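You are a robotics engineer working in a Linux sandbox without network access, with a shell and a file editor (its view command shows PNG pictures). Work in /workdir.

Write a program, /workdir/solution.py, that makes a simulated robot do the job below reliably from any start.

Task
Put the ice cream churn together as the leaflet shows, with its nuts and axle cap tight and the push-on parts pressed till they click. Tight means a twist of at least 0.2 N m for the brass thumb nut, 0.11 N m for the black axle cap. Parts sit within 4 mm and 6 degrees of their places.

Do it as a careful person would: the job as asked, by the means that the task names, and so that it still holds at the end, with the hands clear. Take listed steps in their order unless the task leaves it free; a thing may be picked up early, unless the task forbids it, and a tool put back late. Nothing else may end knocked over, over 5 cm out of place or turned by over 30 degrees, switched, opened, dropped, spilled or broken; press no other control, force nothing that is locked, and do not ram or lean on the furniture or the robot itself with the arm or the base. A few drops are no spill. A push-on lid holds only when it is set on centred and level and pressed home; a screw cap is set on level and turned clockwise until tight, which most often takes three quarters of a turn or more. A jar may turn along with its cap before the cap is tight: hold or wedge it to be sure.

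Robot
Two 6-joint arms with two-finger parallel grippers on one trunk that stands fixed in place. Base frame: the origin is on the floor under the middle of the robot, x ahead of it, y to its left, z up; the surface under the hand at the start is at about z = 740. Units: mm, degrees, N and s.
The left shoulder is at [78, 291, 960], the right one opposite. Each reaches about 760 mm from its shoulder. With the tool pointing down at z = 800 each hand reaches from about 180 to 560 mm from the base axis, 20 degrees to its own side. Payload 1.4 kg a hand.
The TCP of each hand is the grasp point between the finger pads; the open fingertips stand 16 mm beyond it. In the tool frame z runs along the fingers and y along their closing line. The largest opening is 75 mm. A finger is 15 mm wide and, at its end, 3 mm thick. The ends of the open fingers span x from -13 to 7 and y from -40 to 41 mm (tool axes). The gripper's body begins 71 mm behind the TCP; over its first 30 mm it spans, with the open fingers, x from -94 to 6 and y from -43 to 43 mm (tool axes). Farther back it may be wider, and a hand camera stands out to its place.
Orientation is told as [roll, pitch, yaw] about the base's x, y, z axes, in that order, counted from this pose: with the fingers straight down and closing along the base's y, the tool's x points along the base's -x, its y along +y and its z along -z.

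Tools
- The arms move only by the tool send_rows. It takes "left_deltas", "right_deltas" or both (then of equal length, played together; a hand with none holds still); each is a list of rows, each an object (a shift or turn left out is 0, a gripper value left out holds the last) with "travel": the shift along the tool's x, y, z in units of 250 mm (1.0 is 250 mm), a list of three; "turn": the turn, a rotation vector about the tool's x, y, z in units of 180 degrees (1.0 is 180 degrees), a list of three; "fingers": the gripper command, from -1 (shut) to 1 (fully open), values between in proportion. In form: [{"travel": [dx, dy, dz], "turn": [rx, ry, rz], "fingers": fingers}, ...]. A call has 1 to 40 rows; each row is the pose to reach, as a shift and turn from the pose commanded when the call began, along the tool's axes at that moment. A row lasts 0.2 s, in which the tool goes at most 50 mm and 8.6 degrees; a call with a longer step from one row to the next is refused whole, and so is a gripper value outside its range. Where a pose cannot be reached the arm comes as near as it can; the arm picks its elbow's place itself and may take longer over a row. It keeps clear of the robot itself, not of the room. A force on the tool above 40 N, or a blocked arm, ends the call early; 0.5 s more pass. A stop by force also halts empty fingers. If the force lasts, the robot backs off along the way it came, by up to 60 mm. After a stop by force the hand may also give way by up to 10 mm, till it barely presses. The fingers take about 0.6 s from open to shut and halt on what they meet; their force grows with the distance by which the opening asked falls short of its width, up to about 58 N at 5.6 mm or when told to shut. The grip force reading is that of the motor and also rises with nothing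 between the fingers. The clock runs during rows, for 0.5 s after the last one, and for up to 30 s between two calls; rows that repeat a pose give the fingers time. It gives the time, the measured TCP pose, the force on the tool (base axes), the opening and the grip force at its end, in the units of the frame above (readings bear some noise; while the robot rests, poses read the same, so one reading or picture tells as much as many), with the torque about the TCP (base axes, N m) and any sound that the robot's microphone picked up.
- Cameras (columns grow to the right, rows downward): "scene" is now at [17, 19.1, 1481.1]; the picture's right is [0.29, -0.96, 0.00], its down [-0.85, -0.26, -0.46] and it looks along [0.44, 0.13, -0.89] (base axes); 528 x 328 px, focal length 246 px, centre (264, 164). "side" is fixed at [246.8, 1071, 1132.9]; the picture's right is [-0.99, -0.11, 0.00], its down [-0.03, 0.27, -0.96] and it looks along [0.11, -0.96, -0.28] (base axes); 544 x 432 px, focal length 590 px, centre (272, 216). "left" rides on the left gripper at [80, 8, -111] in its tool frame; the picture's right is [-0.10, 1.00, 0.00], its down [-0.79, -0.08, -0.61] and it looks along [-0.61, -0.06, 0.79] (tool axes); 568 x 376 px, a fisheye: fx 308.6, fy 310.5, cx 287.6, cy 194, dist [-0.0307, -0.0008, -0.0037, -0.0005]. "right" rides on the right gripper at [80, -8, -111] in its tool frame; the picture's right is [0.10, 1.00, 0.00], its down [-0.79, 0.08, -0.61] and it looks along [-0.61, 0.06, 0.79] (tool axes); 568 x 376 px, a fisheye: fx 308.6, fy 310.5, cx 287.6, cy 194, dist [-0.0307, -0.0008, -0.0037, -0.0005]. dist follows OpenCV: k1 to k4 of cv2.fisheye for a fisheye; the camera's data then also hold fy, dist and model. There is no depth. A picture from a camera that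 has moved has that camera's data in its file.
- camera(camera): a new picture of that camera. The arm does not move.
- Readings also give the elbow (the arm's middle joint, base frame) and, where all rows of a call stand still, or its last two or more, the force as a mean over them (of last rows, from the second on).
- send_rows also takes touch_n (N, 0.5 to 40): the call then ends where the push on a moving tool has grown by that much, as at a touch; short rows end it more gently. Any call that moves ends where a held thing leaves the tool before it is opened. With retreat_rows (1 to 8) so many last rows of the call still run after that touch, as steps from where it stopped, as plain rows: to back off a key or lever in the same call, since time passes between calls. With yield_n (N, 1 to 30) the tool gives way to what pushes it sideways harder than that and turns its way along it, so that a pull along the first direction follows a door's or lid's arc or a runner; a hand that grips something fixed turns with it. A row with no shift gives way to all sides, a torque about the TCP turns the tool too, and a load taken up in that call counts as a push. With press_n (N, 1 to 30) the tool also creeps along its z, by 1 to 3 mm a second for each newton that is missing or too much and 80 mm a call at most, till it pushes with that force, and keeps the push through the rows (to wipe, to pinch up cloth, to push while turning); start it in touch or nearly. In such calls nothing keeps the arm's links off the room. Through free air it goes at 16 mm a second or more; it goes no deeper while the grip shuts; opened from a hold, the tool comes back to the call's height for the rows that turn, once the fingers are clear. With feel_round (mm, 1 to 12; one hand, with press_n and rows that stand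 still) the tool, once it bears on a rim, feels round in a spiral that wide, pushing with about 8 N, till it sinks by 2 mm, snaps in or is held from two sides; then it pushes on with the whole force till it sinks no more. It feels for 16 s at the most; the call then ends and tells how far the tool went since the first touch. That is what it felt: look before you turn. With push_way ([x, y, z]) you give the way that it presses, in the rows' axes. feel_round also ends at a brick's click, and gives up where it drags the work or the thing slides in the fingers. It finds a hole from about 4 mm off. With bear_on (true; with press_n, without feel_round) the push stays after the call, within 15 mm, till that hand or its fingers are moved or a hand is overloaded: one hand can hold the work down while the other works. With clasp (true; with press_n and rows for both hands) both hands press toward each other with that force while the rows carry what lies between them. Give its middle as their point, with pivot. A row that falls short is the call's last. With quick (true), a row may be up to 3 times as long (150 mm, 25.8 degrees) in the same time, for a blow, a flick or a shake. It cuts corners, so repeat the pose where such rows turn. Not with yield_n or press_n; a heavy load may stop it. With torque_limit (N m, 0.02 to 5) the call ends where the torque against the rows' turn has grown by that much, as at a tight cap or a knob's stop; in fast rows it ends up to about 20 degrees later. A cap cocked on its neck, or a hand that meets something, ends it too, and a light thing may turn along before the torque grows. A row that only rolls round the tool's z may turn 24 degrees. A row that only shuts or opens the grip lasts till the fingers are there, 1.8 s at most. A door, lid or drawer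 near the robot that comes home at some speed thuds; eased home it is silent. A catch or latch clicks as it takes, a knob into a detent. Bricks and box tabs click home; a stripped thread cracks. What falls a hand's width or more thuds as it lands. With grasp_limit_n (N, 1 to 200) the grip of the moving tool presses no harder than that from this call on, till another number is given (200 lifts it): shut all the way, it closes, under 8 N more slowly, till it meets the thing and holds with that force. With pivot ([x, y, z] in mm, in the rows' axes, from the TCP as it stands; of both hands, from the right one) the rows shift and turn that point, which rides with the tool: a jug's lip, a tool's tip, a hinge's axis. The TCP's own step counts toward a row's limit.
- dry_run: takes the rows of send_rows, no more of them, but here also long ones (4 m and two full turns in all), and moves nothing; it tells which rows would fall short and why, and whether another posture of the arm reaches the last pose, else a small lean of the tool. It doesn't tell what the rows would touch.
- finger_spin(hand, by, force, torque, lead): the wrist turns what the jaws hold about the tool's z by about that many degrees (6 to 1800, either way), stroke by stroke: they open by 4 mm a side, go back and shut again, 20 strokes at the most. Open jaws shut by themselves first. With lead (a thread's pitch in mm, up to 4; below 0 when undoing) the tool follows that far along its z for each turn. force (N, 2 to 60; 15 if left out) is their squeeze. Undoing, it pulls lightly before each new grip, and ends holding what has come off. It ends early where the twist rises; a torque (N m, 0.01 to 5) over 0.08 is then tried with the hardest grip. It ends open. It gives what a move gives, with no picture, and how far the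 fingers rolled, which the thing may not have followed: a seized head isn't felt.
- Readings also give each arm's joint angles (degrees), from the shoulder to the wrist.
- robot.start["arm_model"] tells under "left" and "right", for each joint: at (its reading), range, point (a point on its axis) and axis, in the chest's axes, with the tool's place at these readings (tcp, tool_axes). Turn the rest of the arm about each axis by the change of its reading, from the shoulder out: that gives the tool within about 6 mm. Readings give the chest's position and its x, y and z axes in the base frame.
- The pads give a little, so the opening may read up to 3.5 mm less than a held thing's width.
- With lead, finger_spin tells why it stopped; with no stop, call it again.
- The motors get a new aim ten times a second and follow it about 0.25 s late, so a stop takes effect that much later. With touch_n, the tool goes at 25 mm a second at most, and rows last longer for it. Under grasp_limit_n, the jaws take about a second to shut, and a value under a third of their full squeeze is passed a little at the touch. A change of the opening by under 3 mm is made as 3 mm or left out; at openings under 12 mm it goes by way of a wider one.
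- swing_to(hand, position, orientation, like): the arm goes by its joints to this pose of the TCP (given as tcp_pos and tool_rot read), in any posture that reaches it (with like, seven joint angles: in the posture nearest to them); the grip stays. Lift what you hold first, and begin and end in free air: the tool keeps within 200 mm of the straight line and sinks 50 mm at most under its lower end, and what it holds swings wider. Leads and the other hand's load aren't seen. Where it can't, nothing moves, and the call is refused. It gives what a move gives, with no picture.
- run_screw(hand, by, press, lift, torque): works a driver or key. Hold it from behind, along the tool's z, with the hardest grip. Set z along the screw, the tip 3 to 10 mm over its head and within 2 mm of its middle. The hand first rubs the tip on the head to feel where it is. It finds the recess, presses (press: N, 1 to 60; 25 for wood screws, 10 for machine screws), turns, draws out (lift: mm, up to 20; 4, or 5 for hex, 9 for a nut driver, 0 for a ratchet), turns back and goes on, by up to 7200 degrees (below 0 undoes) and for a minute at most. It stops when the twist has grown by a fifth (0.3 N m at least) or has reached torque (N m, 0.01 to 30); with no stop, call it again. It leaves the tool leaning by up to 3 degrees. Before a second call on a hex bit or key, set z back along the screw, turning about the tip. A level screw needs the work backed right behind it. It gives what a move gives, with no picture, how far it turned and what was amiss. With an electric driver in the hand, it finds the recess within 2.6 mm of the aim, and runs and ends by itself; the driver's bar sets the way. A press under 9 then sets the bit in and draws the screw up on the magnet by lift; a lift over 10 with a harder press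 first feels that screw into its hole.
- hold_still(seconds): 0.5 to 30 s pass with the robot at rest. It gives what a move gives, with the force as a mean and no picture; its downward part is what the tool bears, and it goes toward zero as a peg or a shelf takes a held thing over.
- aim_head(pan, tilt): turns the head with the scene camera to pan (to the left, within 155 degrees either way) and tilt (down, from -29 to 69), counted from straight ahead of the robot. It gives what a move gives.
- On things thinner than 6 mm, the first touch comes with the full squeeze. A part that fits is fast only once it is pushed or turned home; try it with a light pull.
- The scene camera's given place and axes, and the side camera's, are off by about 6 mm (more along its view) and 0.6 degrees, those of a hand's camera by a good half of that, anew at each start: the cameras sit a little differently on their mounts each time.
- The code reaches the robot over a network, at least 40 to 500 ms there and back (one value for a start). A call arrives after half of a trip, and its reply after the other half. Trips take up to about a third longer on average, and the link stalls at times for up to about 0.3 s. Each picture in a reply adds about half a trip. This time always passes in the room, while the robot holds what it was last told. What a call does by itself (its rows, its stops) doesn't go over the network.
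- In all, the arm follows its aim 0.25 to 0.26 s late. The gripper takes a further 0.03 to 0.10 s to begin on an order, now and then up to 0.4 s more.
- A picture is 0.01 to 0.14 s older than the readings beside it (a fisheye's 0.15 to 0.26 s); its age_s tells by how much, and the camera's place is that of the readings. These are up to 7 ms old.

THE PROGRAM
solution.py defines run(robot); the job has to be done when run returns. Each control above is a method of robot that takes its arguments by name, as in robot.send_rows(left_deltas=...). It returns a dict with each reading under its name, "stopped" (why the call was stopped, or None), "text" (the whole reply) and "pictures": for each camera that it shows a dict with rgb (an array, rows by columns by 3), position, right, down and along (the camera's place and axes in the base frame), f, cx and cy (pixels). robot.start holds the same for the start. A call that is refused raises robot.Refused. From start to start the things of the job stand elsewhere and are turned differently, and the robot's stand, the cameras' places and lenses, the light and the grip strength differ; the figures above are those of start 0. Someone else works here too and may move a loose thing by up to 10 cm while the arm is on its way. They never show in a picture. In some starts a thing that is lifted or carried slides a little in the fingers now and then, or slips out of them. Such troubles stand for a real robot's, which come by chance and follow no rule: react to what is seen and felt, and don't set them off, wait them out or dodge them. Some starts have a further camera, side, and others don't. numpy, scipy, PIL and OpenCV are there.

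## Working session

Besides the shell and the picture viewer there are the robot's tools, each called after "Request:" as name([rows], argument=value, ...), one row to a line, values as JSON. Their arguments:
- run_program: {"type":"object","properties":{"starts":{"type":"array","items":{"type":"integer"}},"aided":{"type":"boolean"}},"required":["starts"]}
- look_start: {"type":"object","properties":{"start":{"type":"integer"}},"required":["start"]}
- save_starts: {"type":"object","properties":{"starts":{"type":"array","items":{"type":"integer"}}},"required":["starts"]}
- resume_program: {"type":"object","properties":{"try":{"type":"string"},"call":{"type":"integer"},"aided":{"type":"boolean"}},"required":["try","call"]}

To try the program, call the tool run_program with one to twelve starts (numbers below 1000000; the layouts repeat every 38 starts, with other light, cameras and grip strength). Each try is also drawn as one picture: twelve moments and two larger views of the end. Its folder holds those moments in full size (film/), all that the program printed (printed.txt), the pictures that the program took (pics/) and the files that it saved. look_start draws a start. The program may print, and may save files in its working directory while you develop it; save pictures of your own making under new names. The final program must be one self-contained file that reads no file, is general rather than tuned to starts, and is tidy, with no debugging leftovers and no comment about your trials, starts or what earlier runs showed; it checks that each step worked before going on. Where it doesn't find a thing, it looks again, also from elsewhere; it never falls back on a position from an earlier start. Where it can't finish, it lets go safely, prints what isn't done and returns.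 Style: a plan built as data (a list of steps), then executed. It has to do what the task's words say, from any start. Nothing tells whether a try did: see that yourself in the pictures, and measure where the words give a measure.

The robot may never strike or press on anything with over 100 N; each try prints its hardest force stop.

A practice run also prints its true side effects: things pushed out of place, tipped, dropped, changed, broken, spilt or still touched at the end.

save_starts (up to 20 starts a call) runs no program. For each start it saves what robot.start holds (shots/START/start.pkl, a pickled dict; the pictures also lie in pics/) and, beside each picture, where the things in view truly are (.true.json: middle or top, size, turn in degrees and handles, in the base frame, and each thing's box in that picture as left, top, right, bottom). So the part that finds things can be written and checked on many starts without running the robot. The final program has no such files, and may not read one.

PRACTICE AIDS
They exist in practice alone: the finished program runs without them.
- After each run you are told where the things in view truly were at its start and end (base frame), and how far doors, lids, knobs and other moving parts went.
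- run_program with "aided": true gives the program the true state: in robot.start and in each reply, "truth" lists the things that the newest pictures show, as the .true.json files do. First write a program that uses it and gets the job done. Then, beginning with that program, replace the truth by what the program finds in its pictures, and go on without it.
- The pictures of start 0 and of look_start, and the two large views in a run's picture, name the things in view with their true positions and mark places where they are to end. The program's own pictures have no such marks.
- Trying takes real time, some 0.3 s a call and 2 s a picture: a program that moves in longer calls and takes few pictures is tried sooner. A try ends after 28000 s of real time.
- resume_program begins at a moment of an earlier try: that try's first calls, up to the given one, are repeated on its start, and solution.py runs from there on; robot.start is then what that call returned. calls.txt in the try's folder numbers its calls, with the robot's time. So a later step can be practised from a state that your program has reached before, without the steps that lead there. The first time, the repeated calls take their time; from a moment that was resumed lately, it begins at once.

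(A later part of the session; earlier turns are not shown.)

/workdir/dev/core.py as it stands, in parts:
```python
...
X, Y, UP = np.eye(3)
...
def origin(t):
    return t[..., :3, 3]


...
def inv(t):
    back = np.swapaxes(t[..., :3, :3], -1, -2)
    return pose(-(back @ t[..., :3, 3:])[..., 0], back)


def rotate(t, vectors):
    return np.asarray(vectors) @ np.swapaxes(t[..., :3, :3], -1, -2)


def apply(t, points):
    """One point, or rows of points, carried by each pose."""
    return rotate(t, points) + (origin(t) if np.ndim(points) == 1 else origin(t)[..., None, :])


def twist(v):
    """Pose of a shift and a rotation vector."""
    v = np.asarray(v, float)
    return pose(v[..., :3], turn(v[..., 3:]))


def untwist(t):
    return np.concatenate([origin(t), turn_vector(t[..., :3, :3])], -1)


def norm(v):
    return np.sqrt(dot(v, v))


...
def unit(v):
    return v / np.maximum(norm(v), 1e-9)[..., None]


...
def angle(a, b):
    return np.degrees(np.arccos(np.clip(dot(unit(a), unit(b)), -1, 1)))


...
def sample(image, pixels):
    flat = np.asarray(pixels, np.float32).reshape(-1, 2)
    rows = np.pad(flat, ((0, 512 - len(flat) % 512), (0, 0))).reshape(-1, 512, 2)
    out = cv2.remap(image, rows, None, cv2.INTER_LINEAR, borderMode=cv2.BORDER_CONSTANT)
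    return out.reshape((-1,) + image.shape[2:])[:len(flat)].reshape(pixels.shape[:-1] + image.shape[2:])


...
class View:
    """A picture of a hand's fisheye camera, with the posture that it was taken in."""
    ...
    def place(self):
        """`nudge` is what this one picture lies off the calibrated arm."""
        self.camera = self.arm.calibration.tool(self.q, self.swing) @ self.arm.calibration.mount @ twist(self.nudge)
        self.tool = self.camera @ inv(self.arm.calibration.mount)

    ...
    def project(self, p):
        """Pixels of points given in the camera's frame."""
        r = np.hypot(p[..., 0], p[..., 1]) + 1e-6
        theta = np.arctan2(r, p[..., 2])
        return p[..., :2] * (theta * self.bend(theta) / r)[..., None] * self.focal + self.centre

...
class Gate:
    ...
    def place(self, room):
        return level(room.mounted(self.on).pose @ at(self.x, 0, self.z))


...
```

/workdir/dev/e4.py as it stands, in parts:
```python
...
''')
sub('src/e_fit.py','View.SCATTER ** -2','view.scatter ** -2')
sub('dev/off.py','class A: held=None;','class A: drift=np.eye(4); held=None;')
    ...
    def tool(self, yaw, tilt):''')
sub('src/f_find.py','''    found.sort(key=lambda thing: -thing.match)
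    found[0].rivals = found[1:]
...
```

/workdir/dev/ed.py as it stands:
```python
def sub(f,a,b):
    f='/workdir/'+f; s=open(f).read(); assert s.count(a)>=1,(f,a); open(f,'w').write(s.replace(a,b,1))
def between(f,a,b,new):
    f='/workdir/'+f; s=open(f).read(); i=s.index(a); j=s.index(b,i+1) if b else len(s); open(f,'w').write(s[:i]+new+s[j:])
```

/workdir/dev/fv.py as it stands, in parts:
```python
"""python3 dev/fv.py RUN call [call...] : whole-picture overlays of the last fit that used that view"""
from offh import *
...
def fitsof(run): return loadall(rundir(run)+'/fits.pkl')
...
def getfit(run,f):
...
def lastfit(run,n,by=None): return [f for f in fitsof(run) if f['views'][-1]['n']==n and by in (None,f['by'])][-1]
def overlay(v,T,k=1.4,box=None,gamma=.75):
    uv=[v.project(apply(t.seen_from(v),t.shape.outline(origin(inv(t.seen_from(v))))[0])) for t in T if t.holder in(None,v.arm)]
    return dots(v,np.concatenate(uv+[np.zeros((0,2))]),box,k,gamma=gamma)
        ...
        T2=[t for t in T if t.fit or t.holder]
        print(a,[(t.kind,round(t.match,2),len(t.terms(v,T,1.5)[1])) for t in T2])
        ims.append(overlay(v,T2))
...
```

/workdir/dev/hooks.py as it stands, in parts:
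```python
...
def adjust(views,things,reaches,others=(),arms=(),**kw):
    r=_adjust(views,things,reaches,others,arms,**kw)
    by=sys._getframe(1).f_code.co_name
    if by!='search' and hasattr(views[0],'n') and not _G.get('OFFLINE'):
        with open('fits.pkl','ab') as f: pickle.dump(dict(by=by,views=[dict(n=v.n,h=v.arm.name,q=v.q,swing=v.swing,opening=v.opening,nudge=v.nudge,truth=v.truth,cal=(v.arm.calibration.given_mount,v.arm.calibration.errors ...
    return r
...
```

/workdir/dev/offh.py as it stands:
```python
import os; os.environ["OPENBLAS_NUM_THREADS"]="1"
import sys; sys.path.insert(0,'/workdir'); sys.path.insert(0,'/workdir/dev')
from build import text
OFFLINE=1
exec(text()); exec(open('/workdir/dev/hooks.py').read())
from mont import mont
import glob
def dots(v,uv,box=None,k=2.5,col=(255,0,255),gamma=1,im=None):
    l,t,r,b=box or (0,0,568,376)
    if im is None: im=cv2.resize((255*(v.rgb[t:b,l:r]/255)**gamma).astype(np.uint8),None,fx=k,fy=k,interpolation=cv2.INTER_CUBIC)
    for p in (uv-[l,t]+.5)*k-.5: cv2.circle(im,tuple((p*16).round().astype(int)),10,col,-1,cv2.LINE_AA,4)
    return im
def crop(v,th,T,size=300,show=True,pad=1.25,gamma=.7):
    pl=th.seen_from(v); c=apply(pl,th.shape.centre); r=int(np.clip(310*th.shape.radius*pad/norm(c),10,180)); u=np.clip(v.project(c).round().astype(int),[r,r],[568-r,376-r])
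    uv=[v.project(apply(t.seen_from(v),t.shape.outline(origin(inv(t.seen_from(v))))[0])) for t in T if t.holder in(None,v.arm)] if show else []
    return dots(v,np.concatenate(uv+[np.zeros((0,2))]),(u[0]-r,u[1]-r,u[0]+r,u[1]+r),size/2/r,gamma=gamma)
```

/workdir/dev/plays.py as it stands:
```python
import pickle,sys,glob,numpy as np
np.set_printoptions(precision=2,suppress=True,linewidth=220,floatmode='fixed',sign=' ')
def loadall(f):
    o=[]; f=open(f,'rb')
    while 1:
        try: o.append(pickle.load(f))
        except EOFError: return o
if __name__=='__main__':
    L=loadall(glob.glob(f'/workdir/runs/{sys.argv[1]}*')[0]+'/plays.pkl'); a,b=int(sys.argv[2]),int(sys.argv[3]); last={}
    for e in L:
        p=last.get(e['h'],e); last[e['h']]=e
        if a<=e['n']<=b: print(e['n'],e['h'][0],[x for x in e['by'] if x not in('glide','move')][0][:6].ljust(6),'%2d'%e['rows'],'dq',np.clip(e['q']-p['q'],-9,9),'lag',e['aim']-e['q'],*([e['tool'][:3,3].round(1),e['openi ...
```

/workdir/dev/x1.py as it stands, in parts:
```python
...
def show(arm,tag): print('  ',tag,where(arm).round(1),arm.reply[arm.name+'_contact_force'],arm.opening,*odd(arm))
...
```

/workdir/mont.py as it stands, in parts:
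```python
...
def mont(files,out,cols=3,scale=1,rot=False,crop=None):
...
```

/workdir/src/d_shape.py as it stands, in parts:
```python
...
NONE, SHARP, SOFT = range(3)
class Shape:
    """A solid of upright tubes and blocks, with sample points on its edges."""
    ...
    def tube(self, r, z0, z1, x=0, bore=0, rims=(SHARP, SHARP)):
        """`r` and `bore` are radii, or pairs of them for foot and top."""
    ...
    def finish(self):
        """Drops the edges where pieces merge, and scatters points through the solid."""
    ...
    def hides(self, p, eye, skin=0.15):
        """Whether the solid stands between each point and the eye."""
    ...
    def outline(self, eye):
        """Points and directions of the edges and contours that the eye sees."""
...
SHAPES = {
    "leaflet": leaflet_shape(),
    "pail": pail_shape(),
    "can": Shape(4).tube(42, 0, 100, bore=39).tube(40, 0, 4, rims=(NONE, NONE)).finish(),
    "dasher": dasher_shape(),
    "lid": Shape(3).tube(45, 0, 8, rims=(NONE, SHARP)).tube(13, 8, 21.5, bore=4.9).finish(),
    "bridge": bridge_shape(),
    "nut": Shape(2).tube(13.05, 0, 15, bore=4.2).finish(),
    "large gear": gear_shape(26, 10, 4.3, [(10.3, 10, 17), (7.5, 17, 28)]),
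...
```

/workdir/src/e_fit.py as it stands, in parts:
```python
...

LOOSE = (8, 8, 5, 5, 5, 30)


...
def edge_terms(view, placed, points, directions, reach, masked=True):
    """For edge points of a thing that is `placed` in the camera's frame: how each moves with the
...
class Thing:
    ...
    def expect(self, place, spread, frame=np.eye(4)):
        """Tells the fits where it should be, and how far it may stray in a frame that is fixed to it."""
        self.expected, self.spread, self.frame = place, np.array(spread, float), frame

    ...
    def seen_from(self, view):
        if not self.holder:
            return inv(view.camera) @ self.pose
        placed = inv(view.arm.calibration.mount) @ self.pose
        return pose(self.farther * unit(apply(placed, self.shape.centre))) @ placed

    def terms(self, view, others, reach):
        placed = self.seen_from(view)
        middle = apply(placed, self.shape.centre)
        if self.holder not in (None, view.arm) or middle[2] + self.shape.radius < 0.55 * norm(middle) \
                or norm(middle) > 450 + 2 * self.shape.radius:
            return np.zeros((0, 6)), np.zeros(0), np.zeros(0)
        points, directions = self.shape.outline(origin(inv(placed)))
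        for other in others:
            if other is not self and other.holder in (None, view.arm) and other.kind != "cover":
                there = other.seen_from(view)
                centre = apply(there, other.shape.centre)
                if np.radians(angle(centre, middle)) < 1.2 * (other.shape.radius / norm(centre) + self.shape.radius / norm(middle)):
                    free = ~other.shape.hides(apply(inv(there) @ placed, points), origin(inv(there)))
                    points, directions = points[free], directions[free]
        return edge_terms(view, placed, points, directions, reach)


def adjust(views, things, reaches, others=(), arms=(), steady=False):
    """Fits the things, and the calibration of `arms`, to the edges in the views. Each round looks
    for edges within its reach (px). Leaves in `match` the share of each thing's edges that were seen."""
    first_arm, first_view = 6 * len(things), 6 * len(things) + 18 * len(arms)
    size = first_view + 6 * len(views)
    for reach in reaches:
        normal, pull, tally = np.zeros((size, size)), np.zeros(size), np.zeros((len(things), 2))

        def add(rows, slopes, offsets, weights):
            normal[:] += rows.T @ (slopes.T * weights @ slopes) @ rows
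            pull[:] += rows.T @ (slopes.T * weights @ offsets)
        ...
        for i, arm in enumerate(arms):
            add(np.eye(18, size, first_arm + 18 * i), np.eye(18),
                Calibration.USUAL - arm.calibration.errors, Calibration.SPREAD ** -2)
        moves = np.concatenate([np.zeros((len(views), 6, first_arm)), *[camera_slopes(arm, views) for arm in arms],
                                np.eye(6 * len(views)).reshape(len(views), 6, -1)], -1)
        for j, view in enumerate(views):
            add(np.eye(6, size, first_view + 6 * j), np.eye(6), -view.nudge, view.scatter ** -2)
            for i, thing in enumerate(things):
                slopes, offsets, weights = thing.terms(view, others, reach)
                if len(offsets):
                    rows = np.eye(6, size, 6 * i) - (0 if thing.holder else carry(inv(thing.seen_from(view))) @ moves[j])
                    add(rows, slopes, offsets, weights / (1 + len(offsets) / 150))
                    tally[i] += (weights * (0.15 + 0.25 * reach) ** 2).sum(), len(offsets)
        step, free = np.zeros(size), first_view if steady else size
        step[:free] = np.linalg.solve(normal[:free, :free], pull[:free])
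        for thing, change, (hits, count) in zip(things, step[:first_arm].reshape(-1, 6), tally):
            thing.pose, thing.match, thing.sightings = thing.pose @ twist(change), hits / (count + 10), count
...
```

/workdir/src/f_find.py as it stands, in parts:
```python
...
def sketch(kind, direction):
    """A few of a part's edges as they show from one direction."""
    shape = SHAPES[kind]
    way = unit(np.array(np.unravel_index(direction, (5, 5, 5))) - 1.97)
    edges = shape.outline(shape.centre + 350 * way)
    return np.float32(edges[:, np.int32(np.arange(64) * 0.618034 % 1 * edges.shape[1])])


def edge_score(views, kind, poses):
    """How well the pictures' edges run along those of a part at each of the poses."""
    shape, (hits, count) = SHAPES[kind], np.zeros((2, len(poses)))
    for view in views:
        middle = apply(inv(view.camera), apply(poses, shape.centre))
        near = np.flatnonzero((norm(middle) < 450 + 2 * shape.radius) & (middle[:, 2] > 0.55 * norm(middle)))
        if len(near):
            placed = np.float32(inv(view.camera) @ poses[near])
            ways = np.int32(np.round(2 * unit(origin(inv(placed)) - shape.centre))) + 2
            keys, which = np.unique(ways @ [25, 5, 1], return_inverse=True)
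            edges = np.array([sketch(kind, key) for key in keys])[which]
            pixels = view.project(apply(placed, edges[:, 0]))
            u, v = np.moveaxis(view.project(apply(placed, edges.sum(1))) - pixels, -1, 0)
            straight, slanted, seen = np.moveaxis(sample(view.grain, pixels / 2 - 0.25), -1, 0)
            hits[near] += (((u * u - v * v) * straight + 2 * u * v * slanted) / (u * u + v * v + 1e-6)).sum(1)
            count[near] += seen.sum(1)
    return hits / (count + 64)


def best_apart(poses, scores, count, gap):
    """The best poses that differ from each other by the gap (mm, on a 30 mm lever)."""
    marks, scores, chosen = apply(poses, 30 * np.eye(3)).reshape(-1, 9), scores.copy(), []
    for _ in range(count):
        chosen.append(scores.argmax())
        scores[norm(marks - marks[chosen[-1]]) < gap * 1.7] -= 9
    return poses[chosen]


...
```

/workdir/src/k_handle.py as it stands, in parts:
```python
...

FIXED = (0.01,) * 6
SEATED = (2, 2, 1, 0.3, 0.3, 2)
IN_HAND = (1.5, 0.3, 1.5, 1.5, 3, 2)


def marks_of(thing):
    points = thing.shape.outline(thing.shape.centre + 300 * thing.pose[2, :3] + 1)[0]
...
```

```bash
cd /workdir/dev; cat > e6.py <<'E'
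from ed import *
sub('src/d_shape.py','''"can": Shape(4).tube(42, 0, 100, bore=39)''','''"can": Shape(4).tube(42.15, 0, 100, bore=38.9)''')
sub('src/d_shape.py','''tube(45, 0, 8, rims=(NONE, SHARP)).tube(13, 8, 21.5, bore=4.9)''','''tube(45.1, 0, 9, rims=(NONE, SHARP)).tube(12.9, 9, 22, bore=4.9)''')
sub('src/d_shape.py','''Shape(2).tube(13.05, 0, 15, bore=4.2).finish()''','''Shape(2).tube(13.15, 3.7, 15.7, bore=4.2).tube(9, 0, 3.7, bore=4.2, rims=(NONE, NONE)).finish()''')
between('src/e_fit.py','    def terms(self','\n\ndef adjust','''    def visible(self, view, others):
        """Points and directions of its edges that the view may show."""
        placed = self.seen_from(view)
        middle = apply(placed, self.shape.centre)
        if self.holder not in (None, view.arm) or middle[2] + self.shape.radius < 0.55 * norm(middle) \\
                or norm(middle) > 450 + 2 * self.shape.radius:
            return np.zeros((2, 0, 3))
        edges = self.shape.outline(origin(inv(placed)))
        for other in others:
            if other is not self and other.holder in (None, view.arm) and other.kind != "cover":
                there = other.seen_from(view)
                centre = apply(there, other.shape.centre)
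                if np.radians(angle(centre, middle)) < 1.2 * (other.shape.radius / norm(centre) + self.shape.radius / norm(middle)):
                    edges = edges[:, ~other.shape.hides(apply(inv(there) @ placed, edges[0]), origin(inv(there)))]
        return edges
''')
sub('src/e_fit.py','thing.terms(view, others, reach)','edge_terms(view, thing.seen_from(view), *thing.visible(view, others), reach)')
between('src/f_find.py','def edge_score','def best_apart','''def agreement(view, placed, points, directions):
    """How many edge points lie along the picture's edges at each placing, and how many are in sight."""
    pixels = view.project(apply(placed, points))
    u, v = np.moveaxis(view.project(apply(placed, points + directions)) - pixels, -1, 0)
    straight, slanted, seen = np.moveaxis(sample(view.grain, pixels / 2 - 0.25), -1, 0)
    return (((u * u - v * v) * straight + 2 * u * v * slanted) / (u * u + v * v + 1e-6)).sum(1), seen.sum(1)


def edge_score(views, kind, poses):
    """How well the pictures' edges run along those of a part at each of the poses."""
    shape, tally = SHAPES[kind], np.zeros((2, len(poses)))
    for view in views:
        middle = apply(inv(view.camera), apply(poses, shape.centre))
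        near = np.flatnonzero((norm(middle) < 450 + 2 * shape.radius) & (middle[:, 2] > 0.55 * norm(middle)))
        if len(near):
            placed = np.float32(inv(view.camera) @ poses[near])
            ways = np.int32(np.round(2 * unit(origin(inv(placed)) - shape.centre))) + 2
            keys, which = np.unique(ways @ [25, 5, 1], return_inverse=True)
            tally[:, near] += agreement(view, placed, *np.stack([sketch(kind, key) for key in keys], 1)[:, which])
    return tally[0] / (tally[1] + 64)


def likely_moves(view, things, others, spread, frame=np.eye(4)):
    """Small moves of the things before the camera that lay their edges on the picture's. They are drawn
    with a spread in a frame that is given in the camera's; the first one leaves all as it is."""
    edges = [(thing.seen_from(view), *thing.visible(view, others)) for thing in things]
    edges = np.concatenate([[apply(placed, points), rotate(placed, ways)] for placed, points, ways in edges], 1)
    edges = edges[:, sample(view.clear, view.project(edges[0])) > 0]
    edges, best, rng = np.float32(edges[:, ::edges.shape[1] // 160 + 1]), np.zeros((1, 6)), np.random.default_rng(2)
    for size in (1, 0.5, 0.25, 0.12):
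        tries = (best[:, None] + size * rng.normal(0, spread, (len(best), 600 // len(best), 6))).reshape(-1, 6)
        hits, count = agreement(view, np.float32(frame @ twist(tries) @ inv(frame)), *edges)
        best = tries[np.argsort(0.002 * norm(tries / spread) ** 2 - hits / (count + 20))[:6]]
    return frame @ twist([0 * best[0], best[0]]) @ inv(frame)


def lock_on(view, things, others):
    """Finds where a view was truly taken, from things whose places are known. Returns how well they match."""
    start, found, view.scatter = view.nudge, [], 3 * View.SCATTER
    for thing in things:
        thing.expect(thing.pose, FIXED)
    for move in likely_moves(view, things, others, 2 * view.scatter):
        view.nudge = start - untwist(move)
        view.place()
        adjust([view], things, (3, 2, 1.5), others)
        found.append((np.average([t.match for t in things], weights=[t.sightings + 1 for t in things]), view.nudge))
    match, view.nudge = max(found, key=lambda pair: pair[0])
    view.place()
    return match


''')
sub('src/e_fit.py','LOOSE = (8, 8, 5, 5, 5, 30)\n','''# How far a thing may be off where it is expected: shifts along and turns about x, y and z.
LOOSE = (8, 8, 5, 5, 5, 30)
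SEATED = (2, 2, 1, 0.3, 0.3, 2)
IN_HAND = (1.5, 0.3, 1.5, 1.5, 3, 2)
FIXED = (0.01,) * 6
''')
sub('src/k_handle.py','''FIXED = (0.01,) * 6
SEATED = (2, 2, 1, 0.3, 0.3, 2)
IN_HAND = (1.5, 0.3, 1.5, 1.5, 3, 2)


''','')
sub('dev/fv.py','len(t.terms(v,T,1.5)[1])','t.visible(v,T).shape[1]')
sub('dev/hooks.py','fit=t in things,','fit=t in things,farther=t.farther,')
E
python3 e6.py; cat > t27.py <<'E'
from fv import *
for run,ns in (('031_29',[71,81,104,225,258,292,325,367,413,423]),('031_5',[113,160]),('031_0',[559,568])):
    for n in ns:
        V,T=getfit(run,lastfit(run,n,'align')); v=V[-1]; G=[t for t in T if t.fit]; m0=np.average([t.match for t in G],weights=[t.visible(v,T).shape[1] for t in G]); t0=v.tool; n0=v.nudge
        v.nudge=np.zeros(6); v.place(); c=time.time(); m=lock_on(v,G,T)
        print(run,n,'%.2f -> %.2f'%(m0,m),n0,v.nudge,'tcp',origin(v.tool)-origin(t0),'%.2fs'%(time.time()-c))
V,T=getfit('031_29',max([f for f in fitsof('031_29') if f['views'][-1]['n']==129],key=lambda f:len(f['views']))); v=V[-1]; v.nudge*=0; v.place(); print(lock_on(v,[t for t in T if t.fit],T),v.nudge)
for run in ('031_29','031_0','031_5'):
    for f in [f for f in fitsof(run) if f['by']=='inspect_churn'][:12:2]:
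        V,T=getfit(run,f); G=[t for t in T if t.fit]
        for v in V:
            v.nudge=v.nudge*0; v.place(); c0=v.camera; m=lock_on(v,G,T); p=G[0].middle+40*UP
            print(v.arm.name[0],'%.2f'%m,(apply(v.camera@inv(c0),p)-p).round(1),end=' | ')
        print()
E
python3 t27.py
```

```text
031_29 71 0.57 -> 0.57 [-0.18 -0.22  0.71 -0.03 -0.15 -0.14] [-0.15 -0.18  0.70 -0.03 -0.15 -0.14] tcp [ 0.02 -0.00  0.02] 0.13s
031_29 81 0.19 -> 0.51 [-0.52  0.35 -0.25  0.00 -0.00  0.03] [ 1.47 -0.72  0.13 -0.18  0.24 -0.20] tcp [ 2.39  0.88 -0.74] 0.13s
031_29 104 0.39 -> 0.53 [-0.51  0.35  1.26 -0.07 -0.14  0.01] [-0.57  0.19  1.61 -0.23 -0.14 -0.06] tcp [ 0.07 -0.42 -0.06] 0.13s
031_29 225 0.18 -> 0.48 [-1.33  0.10  0.38 -0.07  0.05  0.32] [ 0.46  0.70  0.37  0.06  0.09 -0.31] tcp [ 1.36  1.23  0.30] 0.25s
031_29 258 0.20 -> 0.47 [-0.74 -0.14  0.48 -0.20  0.18  0.14] [ 0.64  0.58  0.19 -0.01  0.23 -0.21] tcp [ 0.93  1.12  0.46] 0.24s
031_29 292 0.16 -> 0.45 [-0.43 -0.14  0.06 -0.25 -0.06 -0.04] [ 1.16  0.56  0.12 -0.05  0.10 -0.38] tcp [ 1.42  1.31  0.20] 0.24s
031_29 325 0.50 -> 0.50 [-0.01  0.34  0.68 -0.06  0.10 -0.04] [ 0.10  0.44  0.66 -0.03  0.07 -0.04] tcp [ 0.03  0.03  0.03] 0.25s
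031_29 367 0.70 -> 0.70 [-0.10  0.32  0.02 -0.05 -0.03 -0.02] [-0.10  0.32  0.03 -0.06 -0.04 -0.02] tcp [ 0.01 -0.00 -0.00] 0.13s
031_29 413 0.20 -> 0.32 [-0.14 -1.38 -0.22  0.23  0.03 -0.10] [-0.17 -2.43 -0.94  0.09  0.09 -0.15] tcp [-0.56  0.76  0.32] 0.20s
031_29 423 0.21 -> 0.34 [ 0.10 -0.56  0.26  0.31  0.02 -0.01] [-0.06 -0.83 -0.55 -0.11  0.10  0.01] tcp [ 0.21 -0.20  1.03] 0.20s
031_5 113 0.53 -> 0.54 [ 0.11  0.09  0.48 -0.05 -0.06  0.05] [ 0.13  0.01  0.52 -0.06 -0.06  0.08] tcp [ 0.03  0.01 -0.07] 0.14s
031_5 160 0.54 -> 0.55 [ 0.93 -0.05 -0.15 -0.01  0.07 -0.22] [ 0.95 -0.48  0.06 -0.10  0.12 -0.07] tcp [ 0.15  0.05 -0.31] 0.14s
031_0 559 0.62 -> 0.64 [-0.20 -0.48  0.29  0.17  0.15 -0.04] [-0.33 -0.35  0.14  0.22  0.17 -0.03] tcp [-0.09 -0.02  0.15] 0.18s
031_0 568 0.62 -> 0.63 [ 0.02 -0.84  0.41  0.14  0.15 -0.16] [-0.01 -0.83  0.38  0.15  0.16 -0.16] tcp [-0.01  0.00  0.03] 0.17s
0.5275763534520691 [ 2.06  0.20  0.71  0.03  0.17 -0.13]
l 0.51 [ 0.50  0.90 -0.20] | l 0.62 [-0.10  0.10 -0.40] | l 0.57 [-0.40 -1.10  0.60] | 
l 0.60 [-0.20 -0.10 -0.10] | l 0.66 [ 0.20  0.20  0.00] | l 0.61 [ 0.10  0.10  0.20] | 
l 0.52 [-0.30 -0.40 -0.00] | l 0.53 [ 0.10  0.30  0.10] | l 0.55 [ 0.30  0.20 -0.10] | 
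l 0.56 [-0.10  0.20  0.00] | l 0.59 [ 0.10  0.10 -0.00] | l 0.50 [-0.20 -0.10  0.10] | 
l 0.55 [-0.20 -0.20  0.30] | l 0.54 [ 0.30 -0.10  0.20] | l 0.61 [-0.10  0.60  0.40] | 
r 0.43 [-0.40 -0.10  0.40] | r 0.42 [ 0.00  0.10  0.40] | r 0.54 [ 0.00 -0.10  0.40] | 
l 0.54 [-0.70  0.00  0.30] | l 0.49 [ 0.20  0.00 -0.10] | l 0.53 [ 0.40 -0.20 -0.10] | 
l 0.59 [ 0.50  0.60 -0.20] | l 0.50 [ 0.10 -0.10  0.30] | l 0.54 [-0.80 -0.70  0.10] | 
l 0.50 [ 0.60 -0.00  0.10] | l 0.54 [-0.30 -0.20  0.10] | l 0.52 [-0.10  0.10  0.60] | 
l 0.49 [-0.20 -0.40  0.80] | l 0.49 [-0.50  0.40 -0.20] | l 0.55 [ 0.60  0.10 -0.20] | 
r 0.57 [-0.20  0.30  0.60] | r 0.70 [-0.00 -0.40  0.20] | r 0.59 [ 0.00  0.00 -0.40] | 
l 0.47 [ 0.60 -0.50  0.10] | l 0.48 [-0.50  0.10 -0.00] | l 0.49 [-0.20  0.30  0.70] | 
l 0.63 [ 0.60  0.00 -0.10] | l 0.53 [-0.50 -0.50  0.40] | l 0.58 [-0.30  0.30 -0.30] | 
l 0.52 [ 0.30  0.40  0.20] | l 0.59 [-0.30 -0.00 -0.30] | l 0.54 [ 0.10 -0.50  0.30] | 
l 0.66 [ 0.10 -0.80  0.30] | l 0.53 [-0.50 -0.10 -0.20] | l 0.59 [ 0.30  0.70 -0.30] | 
l 0.63 [-0.20 -0.70  0.10] | l 0.60 [ 0.50  0.50  0.20] | l 0.55 [-0.20  0.10 -0.20] | 
```

```bash
cd /workdir/dev; cat > t28.py <<'E'
from fv import *
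ims=[]
for run,n in (('031_29',413),('031_29',767)):
    V,T=getfit(run,lastfit(run,n,'align')); v=V[-1]; G=[t for t in T if t.fit]; print(lock_on(v,G,T),[(t.kind,t.match,t.sightings) for t in G]); ims.append(overlay(v,G))
mont(ims,'/workdir/v/a.png',2)
E
python3 t28.py
```

```text
0.3237451142840572 [('pail', 0.3752583028739331, 174.0), ('bridge', 0.212451188318276, 80.0)]
0.5695985244408182 [('pail', 0.5307320824972102, 64.0), ('bridge', 0.5979841281074983, 88.0)]
```

View /workdir/v/a.png

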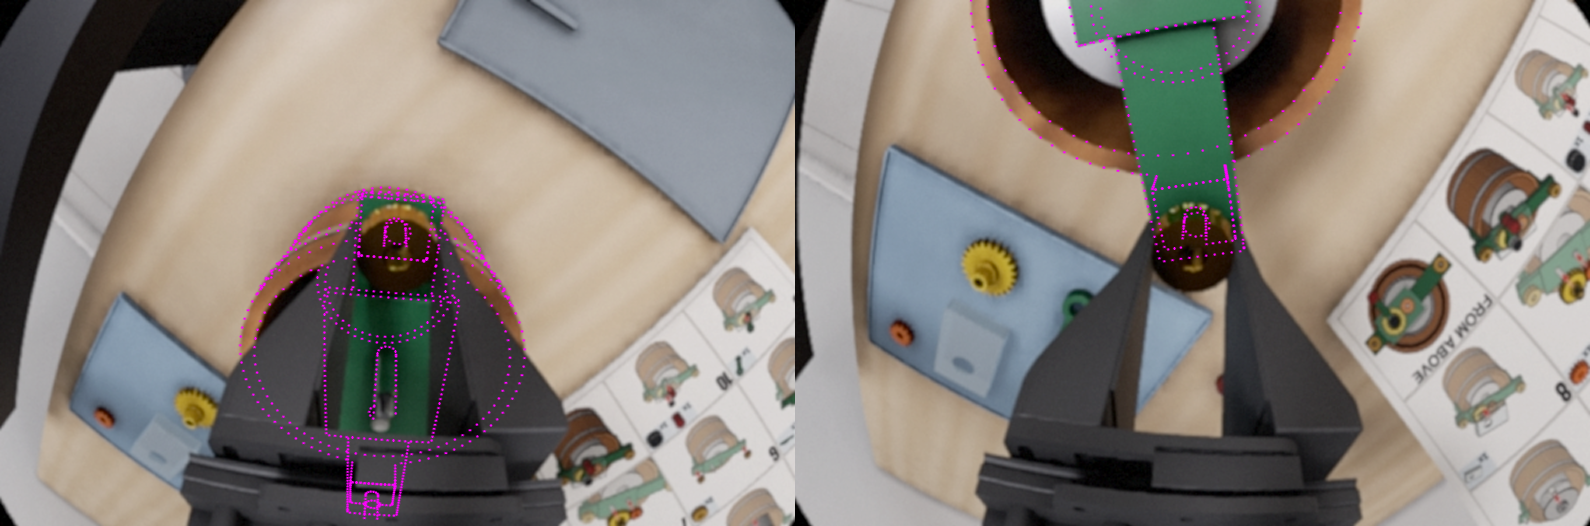

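```bash
cd /workdir; cut -c1-170 runs/031_start5/log.txt | awk '$1>=960 && $1<=1030' | cut -c1-4,11-; python3 dev/plays.py 031_start5 976 992 v | cut -c1-16,120-; grep said runs/031*/log.txt | cut -c1-200 | head; grep stroke runs/031_start0/log.txt | sed -n 11,14p
```

```text
 966   poke aim [-0.9 -2.6  0. ] got [ 0.3  0.2 -2.6 -0. ] tilt 0.8 m 0.77 T(348 49 801 y-140 t1)
 976   poke aim [-0.9 -2.8  0. ] got [ 0.3 -0.3 -2.6  0. ] tilt 0.8 m 0.75 T(349 49 801 y-140 t1)
 976 !! trouble the can does not go on ['run', 'persist', 'carry_out', 'run', 'seek']
 976  recover
 986  churn pail (349.0 48.3 814.2 y64 t0.2 m0.60) T(347 49 815 y-117 t0)
 986 == 0 can cpu 60
 986 == fit can cpu 60
 988 !! trouble the can has slipped ['carry_out', 'run', 'approach', 'align', 'follow']
 988  recover
 988  release can (349.5 48.9 913.6 y-57 t0.9 m0.75) T(349 47 907 y-136 t2)
 990       said ['heard: thud']
 997  churn pail (347.5 48.2 814.4 y64 t0.0 m0.59) T(347 49 815 y-117 t0)
 997 == 0 can cpu 60
 997  plan left cost 1.8 hold (0, 40.5, 94) tilt 15 direct
1005  inspect can (347.6 48.1 800.6 y5 t0.1 m0.72) T(347 49 800 y-130 t0)
1005  plan left cost 1.9 hold (0, 40.5, 94) tilt 15 direct
1012  hold can (347.4 48.2 800.7 y5 t0.1 m0.74) T(348 48 801 y-132 t1) off [ 0.24  0.4  -0.45] 2.9
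1014  picked [-0.1 -0.3  0.2 -0.8  1.3  1.2] far 0.1 m 0.32
1014 == fit can cpu 61
1016  approach can (343.8 47.9 909.9 y3 t0.6 m0.38) T(344 49 910 y-133 t1) drift [ 0.1 -0.4  0.2  0.   0.1 -0. ] q [43. 19. 86. 64. 83. -8.]
1020   lower 6.0 [0.9 2.9 4.2 0.4]
1028   poke aim [-0.1 -0.1  0. ] got [ 0.5  3.4 -4.   0.2] tilt 0.9 m 0.45 T(346 50 800 y-132 t0)
977 l relax   3 5.10] 3.0
978 l lead   12 5.60] 3.0
979 l lead   14 0.00] 2.3
982 l lead   29 7.30] 2.0
985 l lead   26 9.10] 2.0
987 l lead   13 6.70] 2.0
989 l relax   2 5.90] 2.0
990 l open    3 8.40] 14.0
991 l lead    7 1012.20] 14.0
992 l lead    7 1.80] 14.0
runs/031_start5/log.txt: 990  1933       said ['heard: thud']
1691  3175   stroke (180, False) 1 3 9 4 6 1 7 5 7 2 6 5 4 5 8 T(399 80 886 y-14 t0) T(310 91 815 y173 t0)
1715  3211   stroke (180, False) 4 4 1 6 6 6 6 6 1 -4 2 1 4 5 3 T(399 80 885 y166 t0) T(310 91 815 y173 t0)
1726  3228   stroke (30, True) 13 31 41 42 T(399 80 885 y142 t0) T(310 91 815 y173 t0)
1784  3311   stroke (33, True) 27 22 12 15 27 34 44 47 T(399 80 885 y141 t0) T(310 91 815 y173 t0)
```

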